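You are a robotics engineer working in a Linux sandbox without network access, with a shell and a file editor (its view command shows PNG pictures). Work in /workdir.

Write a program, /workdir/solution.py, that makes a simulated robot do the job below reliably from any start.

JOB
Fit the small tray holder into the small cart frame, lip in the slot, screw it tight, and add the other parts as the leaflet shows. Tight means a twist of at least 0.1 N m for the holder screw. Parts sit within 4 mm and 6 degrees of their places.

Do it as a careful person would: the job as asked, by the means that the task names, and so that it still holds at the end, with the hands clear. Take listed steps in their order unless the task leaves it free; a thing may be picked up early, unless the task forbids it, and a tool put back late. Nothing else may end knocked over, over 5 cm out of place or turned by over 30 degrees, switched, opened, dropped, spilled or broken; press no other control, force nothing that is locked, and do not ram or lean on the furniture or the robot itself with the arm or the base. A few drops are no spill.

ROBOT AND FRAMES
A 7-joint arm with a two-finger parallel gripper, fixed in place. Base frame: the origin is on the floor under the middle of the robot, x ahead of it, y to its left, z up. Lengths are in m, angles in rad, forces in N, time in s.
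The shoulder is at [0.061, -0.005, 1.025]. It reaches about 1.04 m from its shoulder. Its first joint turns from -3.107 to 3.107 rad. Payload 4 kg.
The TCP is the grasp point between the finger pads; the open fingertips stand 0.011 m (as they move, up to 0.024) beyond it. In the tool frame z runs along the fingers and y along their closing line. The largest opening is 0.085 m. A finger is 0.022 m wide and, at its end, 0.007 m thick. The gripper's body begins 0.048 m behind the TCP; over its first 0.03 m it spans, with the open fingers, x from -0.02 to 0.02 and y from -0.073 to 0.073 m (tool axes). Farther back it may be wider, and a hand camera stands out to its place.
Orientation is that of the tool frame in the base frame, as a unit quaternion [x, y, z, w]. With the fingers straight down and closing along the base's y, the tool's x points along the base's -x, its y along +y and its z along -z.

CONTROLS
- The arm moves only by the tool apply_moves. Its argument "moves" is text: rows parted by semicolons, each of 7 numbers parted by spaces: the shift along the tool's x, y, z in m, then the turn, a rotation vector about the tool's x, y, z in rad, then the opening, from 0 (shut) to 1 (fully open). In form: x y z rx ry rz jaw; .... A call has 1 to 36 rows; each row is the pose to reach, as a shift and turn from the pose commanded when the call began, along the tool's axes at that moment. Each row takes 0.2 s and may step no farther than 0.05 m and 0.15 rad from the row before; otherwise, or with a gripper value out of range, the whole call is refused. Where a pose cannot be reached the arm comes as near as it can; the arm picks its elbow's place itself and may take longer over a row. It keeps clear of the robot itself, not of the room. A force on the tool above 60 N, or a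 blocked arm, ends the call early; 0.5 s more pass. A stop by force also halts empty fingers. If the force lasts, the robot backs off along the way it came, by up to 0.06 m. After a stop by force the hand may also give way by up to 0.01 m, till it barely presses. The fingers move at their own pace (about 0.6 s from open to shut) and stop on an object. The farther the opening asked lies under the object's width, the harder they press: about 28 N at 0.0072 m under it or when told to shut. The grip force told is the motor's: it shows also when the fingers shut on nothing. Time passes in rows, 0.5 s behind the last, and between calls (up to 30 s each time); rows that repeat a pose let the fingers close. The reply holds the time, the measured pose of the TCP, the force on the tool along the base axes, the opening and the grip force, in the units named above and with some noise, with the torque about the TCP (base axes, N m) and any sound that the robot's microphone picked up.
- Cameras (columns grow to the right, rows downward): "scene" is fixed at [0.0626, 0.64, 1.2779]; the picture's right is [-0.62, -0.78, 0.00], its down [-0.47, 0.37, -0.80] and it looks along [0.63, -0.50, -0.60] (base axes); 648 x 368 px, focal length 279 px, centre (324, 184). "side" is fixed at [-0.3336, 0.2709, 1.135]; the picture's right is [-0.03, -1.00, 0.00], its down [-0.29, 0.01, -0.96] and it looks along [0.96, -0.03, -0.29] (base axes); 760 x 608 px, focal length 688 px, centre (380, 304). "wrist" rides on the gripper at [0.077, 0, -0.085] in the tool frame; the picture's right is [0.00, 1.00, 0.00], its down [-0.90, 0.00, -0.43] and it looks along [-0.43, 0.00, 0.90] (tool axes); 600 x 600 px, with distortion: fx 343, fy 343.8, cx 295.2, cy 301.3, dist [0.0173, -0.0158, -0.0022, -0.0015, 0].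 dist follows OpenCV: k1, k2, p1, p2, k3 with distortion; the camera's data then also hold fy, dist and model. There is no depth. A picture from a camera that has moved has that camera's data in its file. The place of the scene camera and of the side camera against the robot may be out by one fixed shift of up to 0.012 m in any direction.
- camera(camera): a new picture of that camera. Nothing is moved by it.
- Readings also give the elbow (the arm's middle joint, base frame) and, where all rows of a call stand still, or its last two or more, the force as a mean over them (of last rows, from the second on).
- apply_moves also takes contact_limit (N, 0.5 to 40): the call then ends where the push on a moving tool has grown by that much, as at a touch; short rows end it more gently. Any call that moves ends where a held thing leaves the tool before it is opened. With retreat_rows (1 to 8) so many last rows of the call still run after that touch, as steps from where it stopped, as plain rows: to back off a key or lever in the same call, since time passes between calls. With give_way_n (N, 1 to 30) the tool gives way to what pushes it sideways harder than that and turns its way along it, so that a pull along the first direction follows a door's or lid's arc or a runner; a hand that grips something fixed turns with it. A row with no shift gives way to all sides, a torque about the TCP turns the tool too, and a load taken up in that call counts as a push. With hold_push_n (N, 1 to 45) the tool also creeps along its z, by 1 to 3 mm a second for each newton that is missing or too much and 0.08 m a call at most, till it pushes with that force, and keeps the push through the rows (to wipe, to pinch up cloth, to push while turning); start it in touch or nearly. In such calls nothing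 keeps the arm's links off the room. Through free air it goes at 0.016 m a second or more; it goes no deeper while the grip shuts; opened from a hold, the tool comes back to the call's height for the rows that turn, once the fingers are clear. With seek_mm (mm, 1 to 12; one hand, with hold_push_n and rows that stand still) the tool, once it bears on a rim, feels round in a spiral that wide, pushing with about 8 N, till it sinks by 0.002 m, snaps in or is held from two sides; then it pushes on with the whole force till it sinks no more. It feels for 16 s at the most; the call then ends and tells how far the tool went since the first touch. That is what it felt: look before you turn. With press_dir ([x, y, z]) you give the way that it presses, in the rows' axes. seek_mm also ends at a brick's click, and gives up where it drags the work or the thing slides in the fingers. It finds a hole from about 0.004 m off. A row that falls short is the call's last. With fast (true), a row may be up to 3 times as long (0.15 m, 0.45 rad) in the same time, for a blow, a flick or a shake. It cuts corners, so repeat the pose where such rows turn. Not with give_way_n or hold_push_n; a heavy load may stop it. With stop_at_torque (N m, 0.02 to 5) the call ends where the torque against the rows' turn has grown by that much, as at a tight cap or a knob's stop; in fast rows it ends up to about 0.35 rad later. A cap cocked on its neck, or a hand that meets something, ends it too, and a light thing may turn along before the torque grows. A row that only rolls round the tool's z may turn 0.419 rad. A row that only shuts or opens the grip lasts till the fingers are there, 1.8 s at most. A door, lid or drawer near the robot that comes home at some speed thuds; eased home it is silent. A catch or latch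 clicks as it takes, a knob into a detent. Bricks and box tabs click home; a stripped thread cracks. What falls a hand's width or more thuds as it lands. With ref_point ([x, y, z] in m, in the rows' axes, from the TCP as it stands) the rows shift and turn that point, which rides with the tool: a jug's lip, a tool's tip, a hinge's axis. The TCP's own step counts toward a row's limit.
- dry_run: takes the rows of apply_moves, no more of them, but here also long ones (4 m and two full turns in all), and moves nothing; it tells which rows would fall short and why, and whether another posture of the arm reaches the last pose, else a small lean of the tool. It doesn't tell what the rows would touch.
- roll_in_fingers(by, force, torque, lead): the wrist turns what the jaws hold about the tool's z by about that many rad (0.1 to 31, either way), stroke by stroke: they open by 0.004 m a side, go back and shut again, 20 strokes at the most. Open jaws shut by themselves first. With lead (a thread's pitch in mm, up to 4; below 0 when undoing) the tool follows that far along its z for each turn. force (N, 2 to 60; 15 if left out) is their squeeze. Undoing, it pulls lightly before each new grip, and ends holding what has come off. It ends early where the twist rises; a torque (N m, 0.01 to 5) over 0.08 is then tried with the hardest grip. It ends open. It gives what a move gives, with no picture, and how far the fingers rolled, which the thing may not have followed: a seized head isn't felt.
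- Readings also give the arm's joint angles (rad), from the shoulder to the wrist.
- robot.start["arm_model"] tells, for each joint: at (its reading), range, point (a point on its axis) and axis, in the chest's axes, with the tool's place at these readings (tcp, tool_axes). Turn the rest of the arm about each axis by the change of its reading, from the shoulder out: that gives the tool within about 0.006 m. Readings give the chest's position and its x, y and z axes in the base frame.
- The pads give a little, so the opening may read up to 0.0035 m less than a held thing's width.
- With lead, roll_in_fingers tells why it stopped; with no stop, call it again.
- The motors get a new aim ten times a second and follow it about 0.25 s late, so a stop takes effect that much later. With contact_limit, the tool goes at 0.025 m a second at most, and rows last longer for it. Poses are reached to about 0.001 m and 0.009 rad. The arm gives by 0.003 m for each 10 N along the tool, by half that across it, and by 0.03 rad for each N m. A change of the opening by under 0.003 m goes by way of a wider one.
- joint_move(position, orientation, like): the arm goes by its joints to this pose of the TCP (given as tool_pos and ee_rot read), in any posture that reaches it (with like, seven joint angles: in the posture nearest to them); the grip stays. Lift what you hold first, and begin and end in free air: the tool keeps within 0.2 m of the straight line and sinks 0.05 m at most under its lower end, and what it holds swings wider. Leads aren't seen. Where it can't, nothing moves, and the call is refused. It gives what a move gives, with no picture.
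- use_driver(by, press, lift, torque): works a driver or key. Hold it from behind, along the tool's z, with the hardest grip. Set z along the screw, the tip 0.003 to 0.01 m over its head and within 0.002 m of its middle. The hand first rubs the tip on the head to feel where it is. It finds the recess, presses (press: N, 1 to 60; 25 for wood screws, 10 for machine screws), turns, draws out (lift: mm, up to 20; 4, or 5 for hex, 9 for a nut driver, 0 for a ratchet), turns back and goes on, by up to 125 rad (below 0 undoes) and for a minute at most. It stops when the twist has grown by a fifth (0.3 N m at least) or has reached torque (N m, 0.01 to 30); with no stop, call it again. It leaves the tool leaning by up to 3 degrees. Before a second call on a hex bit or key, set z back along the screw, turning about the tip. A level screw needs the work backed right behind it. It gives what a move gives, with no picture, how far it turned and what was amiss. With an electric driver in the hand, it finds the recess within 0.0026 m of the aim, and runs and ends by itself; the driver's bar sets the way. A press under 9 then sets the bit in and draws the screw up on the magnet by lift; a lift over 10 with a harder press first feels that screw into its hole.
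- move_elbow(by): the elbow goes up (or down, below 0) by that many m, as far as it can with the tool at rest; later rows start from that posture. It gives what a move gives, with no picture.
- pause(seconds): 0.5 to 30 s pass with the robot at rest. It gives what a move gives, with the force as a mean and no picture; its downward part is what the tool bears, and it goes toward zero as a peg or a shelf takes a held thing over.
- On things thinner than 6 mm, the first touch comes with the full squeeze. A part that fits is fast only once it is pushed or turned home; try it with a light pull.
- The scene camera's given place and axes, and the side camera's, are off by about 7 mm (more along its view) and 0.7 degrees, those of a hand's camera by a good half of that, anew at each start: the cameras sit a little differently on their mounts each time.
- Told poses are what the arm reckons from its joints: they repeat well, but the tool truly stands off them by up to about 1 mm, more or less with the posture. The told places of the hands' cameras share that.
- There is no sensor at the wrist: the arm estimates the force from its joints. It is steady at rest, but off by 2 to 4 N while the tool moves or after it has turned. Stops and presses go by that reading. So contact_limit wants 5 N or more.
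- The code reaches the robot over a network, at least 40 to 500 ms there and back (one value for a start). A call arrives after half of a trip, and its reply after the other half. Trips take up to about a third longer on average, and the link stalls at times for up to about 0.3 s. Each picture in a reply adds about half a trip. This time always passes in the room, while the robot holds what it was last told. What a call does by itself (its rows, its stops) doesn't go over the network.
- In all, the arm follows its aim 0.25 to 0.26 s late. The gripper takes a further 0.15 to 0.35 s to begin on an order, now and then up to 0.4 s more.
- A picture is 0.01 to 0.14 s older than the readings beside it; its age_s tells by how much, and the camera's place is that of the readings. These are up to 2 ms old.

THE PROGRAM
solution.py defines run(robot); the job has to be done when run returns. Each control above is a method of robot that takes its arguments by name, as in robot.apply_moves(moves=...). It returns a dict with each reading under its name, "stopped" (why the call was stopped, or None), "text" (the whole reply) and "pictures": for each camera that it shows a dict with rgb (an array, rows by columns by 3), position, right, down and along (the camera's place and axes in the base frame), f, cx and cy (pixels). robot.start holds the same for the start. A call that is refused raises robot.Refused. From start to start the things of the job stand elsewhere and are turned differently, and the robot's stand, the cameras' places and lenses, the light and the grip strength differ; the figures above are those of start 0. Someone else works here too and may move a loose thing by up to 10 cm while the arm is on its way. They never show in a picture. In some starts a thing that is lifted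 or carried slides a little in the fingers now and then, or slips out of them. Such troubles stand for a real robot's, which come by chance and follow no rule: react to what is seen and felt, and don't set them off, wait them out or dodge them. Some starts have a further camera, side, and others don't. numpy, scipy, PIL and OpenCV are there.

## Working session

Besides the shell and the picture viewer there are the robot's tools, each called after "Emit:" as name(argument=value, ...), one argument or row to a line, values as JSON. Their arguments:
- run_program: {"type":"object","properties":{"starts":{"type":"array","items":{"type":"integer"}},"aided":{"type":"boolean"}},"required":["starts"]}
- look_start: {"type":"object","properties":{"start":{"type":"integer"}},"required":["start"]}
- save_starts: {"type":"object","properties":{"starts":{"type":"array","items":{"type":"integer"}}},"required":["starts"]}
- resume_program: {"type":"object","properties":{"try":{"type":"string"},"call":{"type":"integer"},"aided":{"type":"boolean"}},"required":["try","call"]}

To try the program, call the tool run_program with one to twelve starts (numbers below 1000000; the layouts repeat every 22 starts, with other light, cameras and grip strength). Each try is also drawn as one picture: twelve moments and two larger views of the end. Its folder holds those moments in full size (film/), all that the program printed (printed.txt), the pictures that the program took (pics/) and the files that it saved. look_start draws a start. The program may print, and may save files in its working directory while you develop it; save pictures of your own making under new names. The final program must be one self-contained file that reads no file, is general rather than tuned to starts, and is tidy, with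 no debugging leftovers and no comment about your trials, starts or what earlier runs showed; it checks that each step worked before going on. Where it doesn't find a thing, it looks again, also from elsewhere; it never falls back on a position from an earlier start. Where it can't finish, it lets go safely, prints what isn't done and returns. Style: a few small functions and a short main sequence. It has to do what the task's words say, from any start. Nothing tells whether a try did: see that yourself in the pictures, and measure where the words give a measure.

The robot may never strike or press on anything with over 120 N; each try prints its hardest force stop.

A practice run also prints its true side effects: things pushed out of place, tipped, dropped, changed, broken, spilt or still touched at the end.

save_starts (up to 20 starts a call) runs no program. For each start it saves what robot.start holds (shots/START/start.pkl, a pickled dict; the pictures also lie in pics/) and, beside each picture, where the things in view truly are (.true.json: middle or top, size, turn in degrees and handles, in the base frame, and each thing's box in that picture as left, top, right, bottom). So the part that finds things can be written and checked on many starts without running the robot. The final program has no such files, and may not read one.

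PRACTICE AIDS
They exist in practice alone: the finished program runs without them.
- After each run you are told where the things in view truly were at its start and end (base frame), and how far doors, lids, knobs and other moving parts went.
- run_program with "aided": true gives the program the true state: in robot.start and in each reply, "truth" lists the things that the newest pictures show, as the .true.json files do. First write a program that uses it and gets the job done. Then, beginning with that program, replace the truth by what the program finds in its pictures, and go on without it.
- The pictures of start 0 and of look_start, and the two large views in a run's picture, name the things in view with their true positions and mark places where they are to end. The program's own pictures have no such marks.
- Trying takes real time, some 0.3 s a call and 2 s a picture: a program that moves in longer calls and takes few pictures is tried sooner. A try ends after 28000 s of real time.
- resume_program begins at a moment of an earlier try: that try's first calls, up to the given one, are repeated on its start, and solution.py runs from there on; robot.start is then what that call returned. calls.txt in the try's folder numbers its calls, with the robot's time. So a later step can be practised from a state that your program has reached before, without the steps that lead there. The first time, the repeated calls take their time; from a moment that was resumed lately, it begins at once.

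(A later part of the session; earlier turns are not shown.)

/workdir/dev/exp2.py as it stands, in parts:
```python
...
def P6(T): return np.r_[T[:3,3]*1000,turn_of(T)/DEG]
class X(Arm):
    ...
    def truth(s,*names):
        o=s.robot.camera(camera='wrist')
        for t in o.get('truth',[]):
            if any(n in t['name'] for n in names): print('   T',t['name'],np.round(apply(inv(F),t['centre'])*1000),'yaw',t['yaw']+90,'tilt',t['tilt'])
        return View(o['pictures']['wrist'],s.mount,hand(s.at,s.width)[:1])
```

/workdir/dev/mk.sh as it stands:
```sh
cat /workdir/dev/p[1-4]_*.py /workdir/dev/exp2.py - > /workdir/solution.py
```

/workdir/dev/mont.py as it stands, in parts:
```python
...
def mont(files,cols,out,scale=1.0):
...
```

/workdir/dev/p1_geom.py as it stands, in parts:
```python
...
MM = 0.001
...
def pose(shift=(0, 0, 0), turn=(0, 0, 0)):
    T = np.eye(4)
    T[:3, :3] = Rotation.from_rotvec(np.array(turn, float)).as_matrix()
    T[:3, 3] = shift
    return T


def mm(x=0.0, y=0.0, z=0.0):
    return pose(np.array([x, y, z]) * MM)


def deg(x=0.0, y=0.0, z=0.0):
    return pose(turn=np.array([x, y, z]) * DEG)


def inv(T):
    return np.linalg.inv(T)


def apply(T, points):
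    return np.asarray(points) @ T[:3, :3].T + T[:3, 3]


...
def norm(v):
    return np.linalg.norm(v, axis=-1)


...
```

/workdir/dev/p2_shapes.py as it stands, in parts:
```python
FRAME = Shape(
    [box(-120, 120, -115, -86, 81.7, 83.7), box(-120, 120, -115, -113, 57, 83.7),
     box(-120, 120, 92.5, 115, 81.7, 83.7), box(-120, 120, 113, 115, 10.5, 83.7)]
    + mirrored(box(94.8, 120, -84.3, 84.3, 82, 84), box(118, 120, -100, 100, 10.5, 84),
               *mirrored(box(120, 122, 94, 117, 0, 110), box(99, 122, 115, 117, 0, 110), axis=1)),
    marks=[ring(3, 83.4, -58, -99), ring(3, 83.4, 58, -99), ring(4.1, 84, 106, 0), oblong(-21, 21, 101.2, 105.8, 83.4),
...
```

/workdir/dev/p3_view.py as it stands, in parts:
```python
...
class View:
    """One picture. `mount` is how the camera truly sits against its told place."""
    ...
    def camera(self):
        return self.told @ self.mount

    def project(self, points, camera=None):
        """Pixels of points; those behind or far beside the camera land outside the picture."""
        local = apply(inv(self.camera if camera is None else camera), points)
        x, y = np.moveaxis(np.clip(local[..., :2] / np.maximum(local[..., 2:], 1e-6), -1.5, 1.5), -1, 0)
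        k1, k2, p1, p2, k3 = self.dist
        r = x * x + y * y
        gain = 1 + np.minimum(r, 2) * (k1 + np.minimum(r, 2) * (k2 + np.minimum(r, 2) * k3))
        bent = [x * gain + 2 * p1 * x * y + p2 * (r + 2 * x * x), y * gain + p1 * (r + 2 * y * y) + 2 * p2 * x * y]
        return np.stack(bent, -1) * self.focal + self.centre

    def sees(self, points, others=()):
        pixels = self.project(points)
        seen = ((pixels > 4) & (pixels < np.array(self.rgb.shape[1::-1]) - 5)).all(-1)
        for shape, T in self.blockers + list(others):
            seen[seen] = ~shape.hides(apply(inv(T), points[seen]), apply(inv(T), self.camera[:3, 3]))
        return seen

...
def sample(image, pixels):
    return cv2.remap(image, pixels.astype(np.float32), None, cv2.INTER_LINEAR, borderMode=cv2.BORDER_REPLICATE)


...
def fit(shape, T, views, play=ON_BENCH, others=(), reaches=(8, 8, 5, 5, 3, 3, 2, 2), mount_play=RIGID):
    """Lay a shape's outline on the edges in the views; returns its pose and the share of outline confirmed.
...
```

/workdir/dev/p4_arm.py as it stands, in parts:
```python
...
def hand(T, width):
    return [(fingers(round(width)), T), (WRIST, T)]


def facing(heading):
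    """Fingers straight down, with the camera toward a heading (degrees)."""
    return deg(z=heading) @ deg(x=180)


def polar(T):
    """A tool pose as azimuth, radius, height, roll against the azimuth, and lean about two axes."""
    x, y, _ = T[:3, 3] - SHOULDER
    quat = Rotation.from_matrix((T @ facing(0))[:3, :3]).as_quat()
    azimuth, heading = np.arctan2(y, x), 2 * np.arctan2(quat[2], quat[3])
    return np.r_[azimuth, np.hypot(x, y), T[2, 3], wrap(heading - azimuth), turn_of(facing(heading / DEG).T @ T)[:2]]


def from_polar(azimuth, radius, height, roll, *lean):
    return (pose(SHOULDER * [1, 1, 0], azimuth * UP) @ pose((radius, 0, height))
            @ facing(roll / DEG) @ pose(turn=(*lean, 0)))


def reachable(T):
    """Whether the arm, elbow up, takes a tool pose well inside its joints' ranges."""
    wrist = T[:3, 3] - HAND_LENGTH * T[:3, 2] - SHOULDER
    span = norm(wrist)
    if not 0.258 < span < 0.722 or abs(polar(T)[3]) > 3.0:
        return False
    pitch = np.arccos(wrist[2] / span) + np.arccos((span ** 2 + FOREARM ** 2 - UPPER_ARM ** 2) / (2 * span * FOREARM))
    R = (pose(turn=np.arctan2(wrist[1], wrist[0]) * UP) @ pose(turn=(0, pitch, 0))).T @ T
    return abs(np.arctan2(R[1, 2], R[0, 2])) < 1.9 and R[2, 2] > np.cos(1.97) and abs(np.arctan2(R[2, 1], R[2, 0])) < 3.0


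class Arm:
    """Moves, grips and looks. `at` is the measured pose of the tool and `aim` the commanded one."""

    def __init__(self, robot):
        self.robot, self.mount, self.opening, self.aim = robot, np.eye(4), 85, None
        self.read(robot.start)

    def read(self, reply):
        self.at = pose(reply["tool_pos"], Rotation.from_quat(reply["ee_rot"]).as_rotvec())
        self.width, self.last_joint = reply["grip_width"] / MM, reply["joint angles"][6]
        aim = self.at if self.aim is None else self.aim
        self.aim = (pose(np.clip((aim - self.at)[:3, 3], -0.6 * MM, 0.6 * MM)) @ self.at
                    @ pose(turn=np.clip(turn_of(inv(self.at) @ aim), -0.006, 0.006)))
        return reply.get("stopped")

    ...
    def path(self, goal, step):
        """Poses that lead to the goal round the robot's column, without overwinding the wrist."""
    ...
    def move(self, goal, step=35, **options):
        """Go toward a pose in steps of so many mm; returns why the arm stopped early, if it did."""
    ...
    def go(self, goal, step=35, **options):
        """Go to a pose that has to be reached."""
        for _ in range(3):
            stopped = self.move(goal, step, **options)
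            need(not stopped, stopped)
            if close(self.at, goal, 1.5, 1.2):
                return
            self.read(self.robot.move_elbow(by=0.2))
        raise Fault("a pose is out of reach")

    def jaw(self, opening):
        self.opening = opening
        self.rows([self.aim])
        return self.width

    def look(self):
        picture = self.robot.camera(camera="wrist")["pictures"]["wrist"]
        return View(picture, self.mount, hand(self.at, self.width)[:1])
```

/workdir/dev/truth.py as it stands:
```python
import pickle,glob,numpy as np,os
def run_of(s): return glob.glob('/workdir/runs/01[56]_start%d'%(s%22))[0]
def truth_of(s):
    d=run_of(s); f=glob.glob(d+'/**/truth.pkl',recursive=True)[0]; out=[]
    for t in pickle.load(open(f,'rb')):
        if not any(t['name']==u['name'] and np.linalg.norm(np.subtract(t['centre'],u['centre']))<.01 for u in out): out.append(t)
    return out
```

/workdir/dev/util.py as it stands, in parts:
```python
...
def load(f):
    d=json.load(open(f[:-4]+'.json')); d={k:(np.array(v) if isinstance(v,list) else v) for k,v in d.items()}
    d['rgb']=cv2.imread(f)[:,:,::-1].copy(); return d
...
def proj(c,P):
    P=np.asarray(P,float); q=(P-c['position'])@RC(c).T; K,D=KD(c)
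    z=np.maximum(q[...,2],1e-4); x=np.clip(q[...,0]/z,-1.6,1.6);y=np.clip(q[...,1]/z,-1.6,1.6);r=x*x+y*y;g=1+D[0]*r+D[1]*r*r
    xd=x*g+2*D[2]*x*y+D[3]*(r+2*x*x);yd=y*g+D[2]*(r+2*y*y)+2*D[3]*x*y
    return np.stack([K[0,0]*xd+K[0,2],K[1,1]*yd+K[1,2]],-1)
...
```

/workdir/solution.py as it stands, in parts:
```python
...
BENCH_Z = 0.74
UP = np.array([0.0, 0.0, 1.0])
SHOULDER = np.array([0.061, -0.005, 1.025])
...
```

Emit:
run_program(
  starts=[1],
  aided=true,
)

```text
start 1: the program ran to its end; ended at 39 s after 18 calls; force stops 0; side effects: none; picture: runs/022_start1/film.png
truly, at the start (base frame, m): small tray holder middle [0.482, 0.229, 0.769], turned 92.0 degrees; grease cup middle [0.456, -0.266, 0.755], turned 25.0 degrees; foil insert middle [0.507, -0.518, 0.756], turned 20.0 degrees; small drip tray middle [0.725, -0.398, 0.763], turned -104.0 degrees; drain strainer middle [0.675, 0.372, 0.754], turned -57.0 degrees; holder screw middle [0.511, 0.08, 0.751], turned 129.0 degrees; holder screw middle [0.631, 0.014, 0.751], turned -120.0 degrees; hose clip middle [0.652, -0.021, 0.757], turned -89.0 degrees
truly, at the end (base frame, m): small tray holder middle [0.482, 0.229, 0.769], turned 92.0 degrees; grease cup middle [0.456, -0.266, 0.755], turned 25.0 degrees; foil insert middle [0.507, -0.518, 0.756], turned 20.0 degrees; small drip tray middle [0.725, -0.398, 0.763], turned -104.0 degrees; drain strainer middle [0.675, 0.372, 0.754], turned -57.0 degrees; holder screw middle [0.511, 0.08, 0.751], turned 129.0 degrees; holder screw middle [0.631, 0.014, 0.751], turned -120.0 degrees; hose clip middle [0.652, -0.021, 0.757], turned -89.0 degrees; grease catcher leaflet middle [0.88, 0.025, 0.873], turned -94.0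 degrees; cross screwdriver middle [0.51, 0.394, 0.755], turned 25.0 degrees
[ -40.9   30.9 -110.1    0.5    5.5   -6.8] [3.058, -0.822, 1.635, 1.607, 0.897, 1.438, -0.922] [6.3, 1.5, -0.4] [ -41.    31.  -110.3    0.4    5.5   -6.8]
[ -39.3   31.2 -109.     0.3    5.4   -6.4] [3.061, -0.822, 1.642, 1.602, 0.897, 1.438, -0.925] [6.0, 1.3, -0.3] [ -39.3   31.2 -108.1    0.4    5.5   -6.4]
[ -37.3   31.4 -107.     0.3    5.4   -6.4] [3.065, -0.827, 1.648, 1.6, 0.901, 1.435, -0.925] [6.4, -0.1, -0.8] [ -37.2   31.6 -107.2    0.4    5.5   -6.4]
[ -35.9   31.  -125.2    0.9    5.6   -5.9] [3.058, -0.84, 1.635, 1.606, 0.913, 1.433, -0.941] [6.0, 0.1, 0.3] [ -35.8   31.  -125.3    0.9    5.6   -5.9]
[ -33.7   31.6 -123.2    0.9    5.6   -5.3] [3.061, -0.843, 1.641, 1.604, 0.916, 1.429, -0.946] [6.5, -0.2, -0.4] [ -33.7   31.6 -123.3    0.9    5.6   -5.3]
[ -33.7   31.4 -121.2    0.9    5.6   -5.3] [3.063, -0.846, 1.646, 1.602, 0.92, 1.428, -0.944] [5.7, 0.1, -0.4] [ -33.8   31.4 -121.3    0.9    5.6   -5.3]
[-0.5 -0.4  2.   0.3  0.5 -0.2] [2.517, -0.96, 1.573, 1.51, 0.958, 1.592, -0.456] [5.9, 0.6, -1.8] [-0.4 -0.5  2.   0.3  0.5 -0.2]
[-0.5 -0.2  0.7  0.3  0.5 -0.2] [2.517, -0.956, 1.573, 1.508, 0.956, 1.593, -0.454] [5.5, 0.2, -1.9] [-0.5 -0.2  0.8  0.3  0.5 -0.2]
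[-0.4 -0.1  0.2  0.3  0.4 -0.1] [2.883, -0.501, 2.62, 1.489, 0.251, 1.215, 0.143]
 pos [-16.8  59.  239.8] F [5.6, -0.5, -2.7] [-0.18, -0.03, -0.36] w 0.0552 0.0 {'clock': 38.4, 'out of reach, approached as far as the arm can': 'row 1'}
```

```bash
cd /workdir; python3 - <<'E'
import pickle,numpy as np
for s in range(0,22):
    d=pickle.load(open(f'shots/{s}/start.pkl','rb')); print(s,np.round(d['joint angles'],1),np.round(d['tool_pos'],2),end=' | ' if s%2==0 else '\n')
E
python3 - <<'E'
p='/workdir/dev/p4_arm.py'; s=open(p).read()
s=s.replace('self.width, self.last_joint = reply["grip_width"] / MM, reply["joint angles"][6]','self.width, self.joints = reply["grip_width"] / MM, reply["joint angles"]')
s=s.replace('self.last_joint','self.joints[6]')
s=s.replace('''            self.read(self.robot.move_elbow(by=0.2))
''','')
s=s.replace('''    def jaw(self''','''    def swing(self, goal):
        """Go to a pose in free air by the joints, so that the elbow stands straight up."""
        azimuth, _, _, roll, *_ = polar(goal).tolist()
        reply = self.robot.joint_move(position=goal[:3, 3].tolist(), like=[azimuth, 0.4, 0, 1.4, 0, 1.3, roll],
                                      orientation=Rotation.from_matrix(goal[:3, :3]).as_quat().tolist())
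        self.aim = goal
        self.read(reply)

    def jaw(self''')
open(p,'w').write(s)
E
sh dev/mk.sh <<'E'
def run(robot):
    a=X(robot); a.opening=55; H=from_polar(0,.5,1.12,0,0,.2); a.swing(H); print(P6(inv(H)@a.at),a.joints,a.o['clock'])
    G=mm(510,394,755)@deg(z=25)@mm(-78,0,165)@facing(0)
    for H in (G,G,from_polar(-1,.3,.92,2,0,0),from_polar(-1,.3,1.1,-2,0,0),from_polar(1,.35,1.1,0,0,.3),G,from_polar(-1,.8,.92,0,0,.45),from_polar(0,.4,.92,2.9,0,0),from_polar(0,.4,.92,-2.9,0,0),G):
        a.move(H); print(P6(inv(H)@a.at),np.array(a.joints),reachable(H))
E
```

```text
0 [ 0.1  0.3  0.5  1.4 -0.2  1.5 -2.8] [ 0.48 -0.1   1.08] | 1 [ 1.9 -0.4  1.3  1.6  0.3  1.6  2.6] [0.37 0.04 1.13]
2 [ 2.1 -0.7  1.4  1.7  0.6  1.6  2.4] [0.42 0.01 1.06] | 3 [-1.   0.2  0.   1.5 -0.   1.4 -2.1] [ 0.25 -0.34  1.09]
4 [ 0.3  0.5 -0.4  1.2  0.2  1.5  2.5] [0.49 0.24 1.08] | 5 [-0.9  0.3  0.   1.5 -0.   1.4 -2.2] [ 0.32 -0.34  1.06]
6 [-0.1  0.3 -0.7  1.4  0.2  1.5  2.5] [0.43 0.17 1.09] | 7 [-0.9  0.3  0.   1.4 -0.   1.4 -2.2] [ 0.34 -0.35  1.05]
8 [ 0.5  0.5 -0.2  1.2  0.1  1.5  2.4] [0.46 0.29 1.07] | 9 [-0.1  0.5  0.6  1.2 -0.3  1.5 -2.4] [ 0.49 -0.23  1.07]
10 [-0.6  0.5 -1.1  1.4  0.4  1.5  2.7] [0.49 0.03 1.06] | 11 [ 0.   0.3  0.8  1.4 -0.2  1.5 -2.4] [ 0.43 -0.22  1.1 ]
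12 [-0.8  0.2  0.   1.6 -0.   1.3 -2.3] [ 0.33 -0.28  1.04] | 13 [ 2.2 -0.7  1.4  1.7  0.7  1.6  2.4] [0.44 0.   1.05]
14 [ 1.   0.6  1.7  1.5 -0.6  1.7 -2.5] [0.46 0.04 1.08] | 15 [-0.1  0.5  0.5  1.3 -0.2  1.4 -2.5] [ 0.5  -0.22  1.05]
16 [ 2.2 -0.8  1.4  1.6  0.8  1.7  2.4] [ 0.46 -0.02  1.06] | 17 [ 2.1 -0.7  1.4  1.6  0.7  1.7  2.5] [ 0.46 -0.03  1.07]
18 [-0.9  0.1  0.   1.6 -0.   1.5 -2.2] [ 0.26 -0.27  1.12] | 19 [-0.5  0.4 -1.3  1.4  0.4  1.6  2.5] [0.45 0.1  1.11]
20 [ 0.1  0.2  0.7  1.5 -0.2  1.4 -2.6] [ 0.43 -0.16  1.08] | 21 [-0.1  0.2  0.5  1.4 -0.1  1.6 -2.6] [ 0.42 -0.18  1.12]
```

Emit:
run_program(
  starts=[1],
  aided=true,
)

```text
start 1: the program ran to its end; ended at 87 s after 19 calls; force stops 0; side effects: none; picture: runs/023_start1/film.png
truly, at the start (base frame, m): small tray holder middle [0.482, 0.229, 0.769], turned 92.0 degrees; grease cup middle [0.456, -0.266, 0.755], turned 25.0 degrees; foil insert middle [0.507, -0.518, 0.756], turned 20.0 degrees; small drip tray middle [0.725, -0.398, 0.763], turned -104.0 degrees; drain strainer middle [0.675, 0.372, 0.754], turned -57.0 degrees; holder screw middle [0.511, 0.08, 0.751], turned 129.0 degrees; holder screw middle [0.631, 0.014, 0.751], turned -120.0 degrees; hose clip middle [0.652, -0.021, 0.757], turned -89.0 degrees
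truly, at the end (base frame, m): small tray holder middle [0.482, 0.229, 0.769], turned 92.0 degrees; grease cup middle [0.456, -0.266, 0.755], turned 25.0 degrees; foil insert middle [0.507, -0.518, 0.756], turned 20.0 degrees; small drip tray middle [0.725, -0.398, 0.763], turned -104.0 degrees; drain strainer middle [0.675, 0.372, 0.754], turned -57.0 degrees; hose clip middle [0.652, -0.021, 0.757], turned -89.0 degrees; cross screwdriver middle [0.51, 0.394, 0.755], turned 25.0 degrees
[ 0.3 -0.2  0.2 -0.2 -0.1  0.1] [0.04, 0.302, 0.077, 1.279, -0.026, 1.361, 0.031] 8.3
[-0.3 -0.5  0.3 -0.1 -0.   0. ] [ 0.7  0.6 -0.1  1.4  0.1  1.1 -0.4] True
[-0.2 -0.1  0.1  0.  -0.   0. ] [ 0.7  0.6 -0.1  1.4  0.1  1.1 -0.4] True
[-0.4 -0.3  0.4  0.   0.2  0.2] [-1.   0.2 -0.   2.1  0.   0.8  2. ] True
[ 0.1 -0.5 -0.4 -0.1 -0.1  0.2] [-0.8 -0.   0.2  1.7  0.   1.5 -2. ] True
[-0.4  0.2  0.3 -0.  -0.1 -0.2] [ 0.2 -0.2 -0.7  1.8 -0.2  1.1  0.2] True
[ 0.3  0.2  0.9 -0.1 -0.1  0.2] [ 0.5  0.7 -0.5  1.4  0.4  1.2 -0.6] True
[-0.   0.   0.1  0.1 -0.3 -0.2] [-1.1  1.  -0.2  0.7  0.2  1.  -0.1] True
[ 0.1  0.1  0.   0.3  0.2 -0.2] [-0.8  0.7 -1.3  1.8  0.7  1.2  2.2] True
[ 0.1  0.5 -0.6 -0.1 -0.1 -0.3] [ 0.1  0.4  0.2  1.9 -0.1  0.9 -2.8] True
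[ 0.3 -0.5  0.   0.  -0.2  0. ] [ 0.4  0.7 -0.7  1.4  0.4  1.2 -0.7] True
```

```bash
cd /workdir; python3 - <<'E'
import pickle,numpy as np,cv2,sys
sys.path.insert(0,'dev'); from util import *; from mont import mont
ims=[]
for s in range(40):
    d=pickle.load(open(f'shots/{s}/start.pkl','rb'))['pictures']
    if 'side' in d:
        c={k:np.array(v) for k,v in d['side'].items()}; u=proj(c,d['scene']['position']); h,w=c['rgb'].shape[:2]
        print(s,np.round(d['side']['position'],2),np.round(d['scene']['position'],2),u.round(),end=' | ')
        if -50<u[0]<w+50 and -120<u[1]<h: im=c['rgb'][:,:,::-1].copy(); cv2.circle(im,(int(u[0]),max(0,int(u[1]))),15,(0,255,0),2); ims.append(im)
print(len(ims)); mont(ims[:4],4,'/tmp/a.png',.5)
E
```

```text
0 [-0.33  0.27  1.14] [0.06 0.64 1.28] [-419. -219.] | 1 [-0.62 -1.32  1.37] [ 0.4  -0.64  1.28] [566. 132.] | 2 [-0.19  0.45  1.25] [0.41 0.64 1.28] [-361. -100.] | 3 [0.33 0.6  1.11] [ 0.22 -0.64  1.43] [516. -76.] | 4 [-0.06  0.45  1.17] [ 0.41 -0.49  1.43] [ 748. -168.] | 5 [0.19 0.59 1.31] [0.39 0.49 1.44] [-817. -893.] | 6 [ 0.26 -0.17  1.94] [ 0.06 -0.64  1.28] [863. 560.] | 7 [0.06 0.48 1.22] [ 0.39 -0.64  1.27] [547. -19.] | 8 [ 0.22 -0.57  1.32] [0.4  0.5  1.43] [ 319. -212.] | 9 [0.01 0.59 1.27] [0.07 0.5  1.44] [ 792. -993.] | 10 [ 0.27 -0.88  1.23] [ 0.4  -0.49  1.27] [ 577. -119.] | 11 [0.01 0.6  1.3 ] [0.23 0.64 1.44] [-725. -801.] | 12 [0.31 0.73 1.26] [ 0.4  -0.49  1.43] [ 527. -127.] | 13 [-0.06  0.95  1.48] [ 0.23 -0.49  1.43] [ 640. -102.] | 14 [0.6  0.59 1.14] [ 0.07 -0.65  1.28] [538.  22.] | 15 [ 0.27 -1.05  1.32] [ 0.41 -0.64  1.43] [ 478. -456.] | 16 [-0.3  -0.65  1.28] [ 0.06 -0.64  1.28] [746. -41.] | 17 [0.12 0.63 1.3 ] [0.41 0.49 1.28] [-154.  -32.] | 18 [ 0.25 -0.14  1.84] [ 0.41 -0.49  1.43] [ 646.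 -124.] | 19 [ 0.02 -1.1   1.27] [ 0.07 -0.65  1.44] [-123. -500.] | 20 [-0.22  0.6   1.2 ] [0.41 0.64 1.43] [-225. -460.] | 21 [-0.27  0.48  1.27] [0.23 0.49 1.43] [  45. -304.] | 22 [-0.25  0.53  1.28] [0.05 0.49 1.43] [ 144. -738.] | 23 [ 0.07 -0.91  1.24] [ 0.06 -0.64  1.44] [-463. -904.] | 24 [-0.23  0.4   1.21] [0.41 0.64 1.28] [-345. -137.] | 25 [-0.65 -0.71  1.18] [ 0.05 -0.64  1.43] [ 664. -366.] | 26 [0.29 0.61 1.28] [0.22 0.49 1.44] [1549. -865.] | 27 [0.3  0.64 1.27] [ 0.4  -0.64  1.43] [ 578. -253.] | 28 [0.2  0.68 1.34] [0.4  0.64 1.44] [-683. -759.] | 29 [0.08 0.48 1.24] [ 0.39 -0.5   1.43] [ 517. -188.] | 30 [ 0.51 -0.56  1.29] [ 0.39 -0.64  1.44] [ -956. -1032.] | 31 [0.09 0.62 1.29] [0.06 0.64 1.44] [1606. -922.] | 32 [0.2  0.87 1.21] [0.23 0.49 1.43] [ 704. -733.] | 33 [0.02 0.64 1.23] [0.22 0.49 1.44] [ 164. -820.] | 34 [-0.19  0.45  1.26] [ 0.23 -0.64  1.43] [1079. -286.] | 35 [0.14 0.76 1.12] [ 0.22 -0.49  1.43] [660. -81.] | 36 [-1.02 -0.76  1.58] [ 0.22 -0.64  1.43] [580.  18.] | 37 [ 0.19 -1.05  1.26] [ 0.23 -0.64  1.43] [ 148. -536.] | 38 [-0.7  -0.51  1.37] [ 0.06 -0.51  1.28] [580.  59.] | 39 [0.16 0.68 1.18] [ 0.4  -0.49  1.43] [ 573. -156.] | 10
```

View /tmp/a.png

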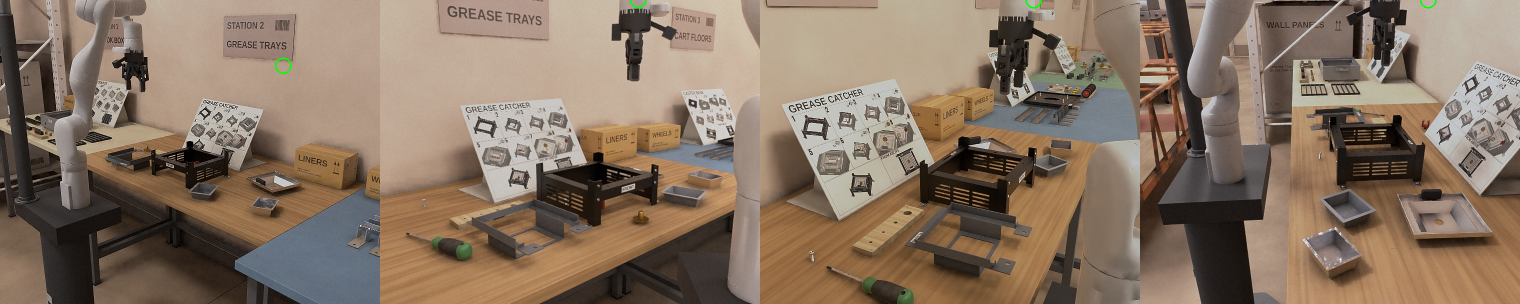

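```bash
cd /workdir
python3 - <<'E'
p='/workdir/dev/p3_view.py'; s=open(p).read()
a=s.index('    def project'); b=s.index('    def sees')
s=s[:a]+'''    def project(self, points):
        """Pixels of points; those behind the camera land outside the picture."""
        local = apply(inv(self.camera), points)
        flat = local[..., :2] / np.maximum(local[..., 2:], 0.02 * norm(local)[..., None])
        x, y = np.moveaxis(np.clip(flat, -1, 1), -1, 0)
        k1, k2, p1, p2, k3 = self.dist
        r = x * x + y * y
        gain = r * (k1 + r * (k2 + r * k3))
        bend = [x * gain + 2 * p1 * x * y + p2 * (r + 2 * x * x), y * gain + p1 * (r + 2 * y * y) + 2 * p2 * x * y]
        return (flat + np.stack(bend, -1)) * self.focal + self.centre

    def uncovered(self, others):
        """A mask of the pixels that show neither the fingers nor one of the others."""
        mask = np.ones(self.rgb.shape[:2], np.float32)
        for shape, T in self.blockers + list(others):
            for solid in shape.solids:
                cv2.fillConvexPoly(mask, cv2.convexHull(self.project(apply(T, solid)).round().astype(np.int32)), 0)
        return cv2.erode(mask, np.ones((5, 5)), borderValue=0)

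'''+s[b:]
s+='''

def plan_view(views, grid, tint, others):
    """How much each point of a level grid differs from the bench by a tint, from 0 to 1."""
    total, weights = 0, 0.05
    for view in views:
        pixels, sight = view.project(grid), view.camera[:3, 3] - grid
        weight = sample(view.uncovered(others), pixels) * (sight[..., 2] / norm(sight) ** 2) ** 4
        if weight.any():
            value = sample(view.tones @ np.float32(tint), pixels)
            total = total + weight * np.clip(value - np.median(value[weight > 0.2 * weight.max()]), -0.1, 1)
            weights = weights + weight
    return np.float32(np.zeros(grid.shape[:2]) + total / weights)


def stencil(shape, T, cell):
    """A filter that rewards a shape's footprint and penalises a band round it."""
    half = int(norm(apply(T, shape.points)[:, :2]).max() / cell) + 5
    inside = np.zeros((2 * half + 1,) * 2, np.float32)
    for solid in shape.solids:
        cv2.fillConvexPoly(inside, cv2.convexHull((apply(T, solid)[:, :2] / cell + half).round().astype(np.int32)), 1)
    band = cv2.dilate(inside, cv2.getStructuringElement(cv2.MORPH_ELLIPSE, (9, 9))) - inside
    return inside / inside.sum() - band / band.sum()


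def candidates(kind, rest, views, area, others, count):
    """The likeliest poses, with scores, of a kind of thing lying as in `rest` within an area (pose, half sizes)."""
    middle, half_x, half_y = area
    cell = np.clip(kind.shape.radius / 20, 1.5 * MM, 4 * MM)
    x, y = np.meshgrid(np.arange(-half_x, half_x, cell), np.arange(-half_y, half_y, cell))
    level = 0.75 * apply(rest, kind.shape.points)[:, 2].max()
    plan = plan_view(views, apply(middle, np.dstack([x, y, np.full_like(x, level)])), kind.tint, others)
    upright = rest[2, 2] > 0.99
    turns = [deg(z=a) @ rest for a in range(0, kind.symmetry if upright else 360, 6 if cell > 2 * MM else 15)]
    scores = np.array([cv2.filter2D(plan, -1, stencil(kind.shape, T, cell), borderType=cv2.BORDER_CONSTANT) for T in turns])
    best, turn = scores.max(0), scores.argmax(0)
    for _ in range(count):
        at = np.unravel_index(best.argmax(), best.shape)
        yield middle @ pose((x[at], y[at], 0)) @ turns[turn[at]], best[at]
        best[np.hypot(x - x[at], y - y[at]) < 12 * MM] = -1
'''
open(p,'w').write(s)
E
cat > /tmp/t.py <<'E'
exec(open('/workdir/dev/dv.py').read())
from truth import *
from types import SimpleNamespace as NS
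K=NS(shape=FRAME,tint=(-1,-.5,-.5),symmetry=90)
LABEL=np.array([(x,y,83.7) for x in range(26,62,2) for y in range(99,109,2)])*MM
out={}
for s in range(22):
    t0=time.time(); M=np.eye(4); V=[]
    for f in sorted(glob.glob(run_of(s)+'/pics/*wrist.png'))[2:5]:
        v=View(load(f),M); T=v.told@inv(np.array([[0,-.903,-.43,.077],[1,0,0,0],[0,-.43,.903,-.085],[0,0,0,1]])); v.blockers=hand(T,85)[:1]; V.append(v)
    R=[]
    for T,sc in candidates(K,np.eye(4),V,(mm(450,0,740),.45,.8),[],2):
        v=min(V,key=lambda v:norm((v.camera-T)[:2,3]))
        for a in (0,90,180,270):
            U,sh=fit(FRAME,T@deg(z=a),[v],play=(10,10,5,.5,.5,5))
            R.append((sh+2*sample(v.tones,v.project(apply(U,LABEL))[None])[...,0].std(),sh,sc,U))
    R.sort(key=lambda r:-r[0]); out[s]=R[0][3]
    print(s,P6(R[0][3]).round(),[np.round(r[:3],2) for r in R[:3]],'%.1fs'%(time.time()-t0))
pickle.dump(out,open('/workdir/dev/frames.pkl','wb'))
E
python3 /tmp/t.py
```

```text
0 [520. 298. 733.  -0.  -0. -45.] [array([1.68, 0.95, 0.37]), array([1.01, 0.81, 0.37]), array([0.57, 0.32, 0.29])] 0.6s
1 [584. -58. 733.  -0.  -1. -90.] [array([1.49, 0.91, 0.31]), array([1.47, 0.9 , 0.35]), array([0.96, 0.77, 0.35])] 0.5s
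2 [596. 160. 732.   0.   0. -45.] [array([1.42, 0.8 , 0.26]), array([1.41, 0.79, 0.31]), array([0.68, 0.63, 0.26])] 0.5s
3 [ 332. -416.  739.    0.   -0. -135.] [array([1.87, 0.94, 0.41]), array([1.87, 0.93, 0.55]), array([1.05, 0.78, 0.55])] 0.5s
4 [ 633. -203.  735.    0.   -0.  -90.] [array([1.61, 0.93, 0.26]), array([1.6 , 0.93, 0.32]), array([0.63, 0.5 , 0.32])] 0.5s
5 [ 580. -159.  745.   -0.   -0.  -90.] [array([1.56, 0.85, 0.43]), array([1.54, 0.83, 0.34]), array([0.89, 0.7 , 0.43])] 0.5s
6 [ 531. -151.  737.    0.   -0.  -90.] [array([1.45, 0.81, 0.34]), array([0.93, 0.33, 0.29]), array([0.8 , 0.65, 0.34])] 0.5s
7 [ 426. -413.  737.   -0.   -0.  -90.] [array([1.83, 0.96, 0.55]), array([1.83, 0.96, 0.46]), array([1.08, 0.8 , 0.55])] 0.5s
8 [384. 371. 743.   0.  -0. -45.] [array([1.61, 0.96, 0.37]), array([1.61, 0.96, 0.3 ]), array([0.96, 0.79, 0.37])] 0.5s
9 [ 480. -205.  737.    0.    0.  -90.] [array([1.69, 0.93, 0.41]), array([1.69, 0.93, 0.34]), array([0.92, 0.83, 0.41])] 0.5s
10 [477.  50. 743.   0.   1. -90.] [array([1.64, 0.97, 0.41]), array([1.64, 0.97, 0.35]), array([0.92, 0.81, 0.41])] 0.5s
11 [581. -59. 733.   0.  -1. -90.] [array([1.58, 0.95, 0.3 ]), array([1.58, 0.95, 0.34]), array([1.06, 0.86, 0.3 ])] 0.5s
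12 [ 525. -111.  742.   -0.   -0.  -90.] [array([1.68, 0.92, 0.38]), array([1.68, 0.92, 0.45]), array([0.93, 0.78, 0.45])] 0.5s
13 [ 526. -100.  742.    1.    1.  -90.] [array([1.64, 0.95, 0.38]), array([1.64, 0.95, 0.47]), array([0.95, 0.81, 0.38])] 0.5s
14 [ 442. -305.  736.    1.    0. -134.] [array([1.7 , 0.95, 0.48]), array([1.16, 0.45, 0.34]), array([0.93, 0.79, 0.48])] 0.5s
15 [ 531. -204.  732.    0.   -0.  -91.] [array([1.62, 0.87, 0.35]), array([1.59, 0.85, 0.39]), array([0.86, 0.76, 0.39])] 0.5s
16 [ 581. -314.  739.   -0.    0. -135.] [array([1.64, 0.89, 0.4 ]), array([1.64, 0.88, 0.29]), array([0.79, 0.73, 0.29])] 0.5s
17 [ 534. -107.  738.    0.   -0.  -90.] [array([1.64, 0.93, 0.42]), array([1.63, 0.92, 0.34]), array([0.95, 0.81, 0.34])] 0.5s
18 [ 475. -154.  741.    1.    0.  -90.] [array([1.64, 0.89, 0.44]), array([1.63, 0.89, 0.34]), array([0.83, 0.76, 0.44])] 0.5s
19 [ 578. -259.  744.    0.   -0.  -90.] [array([1.48, 0.92, 0.38]), array([1.47, 0.9 , 0.3 ]), array([0.78, 0.68, 0.38])] 0.5s
20 [516. 231. 738.  -0.   0. -45.] [array([1.67, 0.91, 0.33]), array([0.79, 0.76, 0.33]), array([0.54, 0.5 , 0.28])] 0.5s
21 [586. 156. 732.   1.  -1. -45.] [array([1.41, 0.8 , 0.28]), array([1.36, 0.78, 0.36]), array([0.8 , 0.64, 0.36])] 0.5s
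```

```bash
cd /workdir; sed -i 's/0.258 < span < 0.722/0.258 < span < 0.728/' dev/p4_arm.py
python3 - <<'E'
p='/workdir/dev/p4_arm.py'; s=open(p).read()
s=s.replace('''class Arm:''','''def viewpoint(point, distance, roll=0, lean=0):
    """A tool pose that shows a point from a distance (mm), leaning as near to `lean` as the arm reaches."""
    x, y, _ = point - SHOULDER
    for more in sorted(range(-25, 61, 5), key=abs):
        T = (pose(point, np.arctan2(y, x) * UP) @ deg(y=-lean - more) @ facing(roll)
             @ mm(0.12 * distance - 77, 0, 85 - distance))
        if reachable(T):
            return T


class Arm:''')
open(p,'w').write(s)
E
sh dev/mk.sh <<'E'
from types import SimpleNamespace as NS
K=NS(shape=FRAME,tint=(-1,-.5,-.5),symmetry=90)
LABEL=np.array([(x,y,83.7) for x in range(26,62,2) for y in range(99,109,2)])*MM
def run(robot):
    a=X(robot); V=[]
    for z in (30,-30):
        a.swing(viewpoint(apply(deg(z=z),(.55,0,BENCH_Z)),500,lean=8)); robot.pause(seconds=.5); V.append(a.look())
    R=[]
    for T,sc in candidates(K,np.eye(4),V,(mm(450,0,740),.45,.8),[],2):
        v=min(V,key=lambda v:norm((v.camera-T)[:2,3]))
        for t in (0,90,180,270):
            U,sh=fit(FRAME,T@deg(z=t),[v],play=(10,10,5,.5,.5,5))
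            R.append((sh+2*sample(v.tones,v.project(apply(U,LABEL))[None])[...,0].std(),sh,sc,U))
    R.sort(key=lambda r:-r[0]); T=R[0][3]; T=pose((T[0,3],T[1,3],BENCH_Z),np.arctan2(T[1,0],T[0,0])*UP); V=[]
    for d,roll,lean in ((330,-125,0),(330,0,-10),(300,0,32),(330,125,0)):
        a.swing(viewpoint(apply(T,(0,0,.05)),d,roll,lean)); robot.pause(seconds=.5); V.append(a.look())
    for k in range(2): T,sh=fit(FRAME,T,V,reaches=(16,12,8,8,5,5,3,3,2,2),mount_play=(4,4,4,.5,.5,.5))
    print('%.2f %.2f'%(R[0][0],sh),P6(T),P6(a.mount))
    for x,y in ((-240,-50),(-470,-50),(-470,200),(-240,200),(0,210),(260,200),(490,150),(490,-50),(260,-50),(0,-150)):
        G=viewpoint(apply(T,(x*MM,y*MM,0)),380)
        if G is not None: a.go(G,45); a.look()
E
sed -i 's/^    def swing(self, goal):/    def swing(self, goal):/' solution.py
```

```text
(no output)
```

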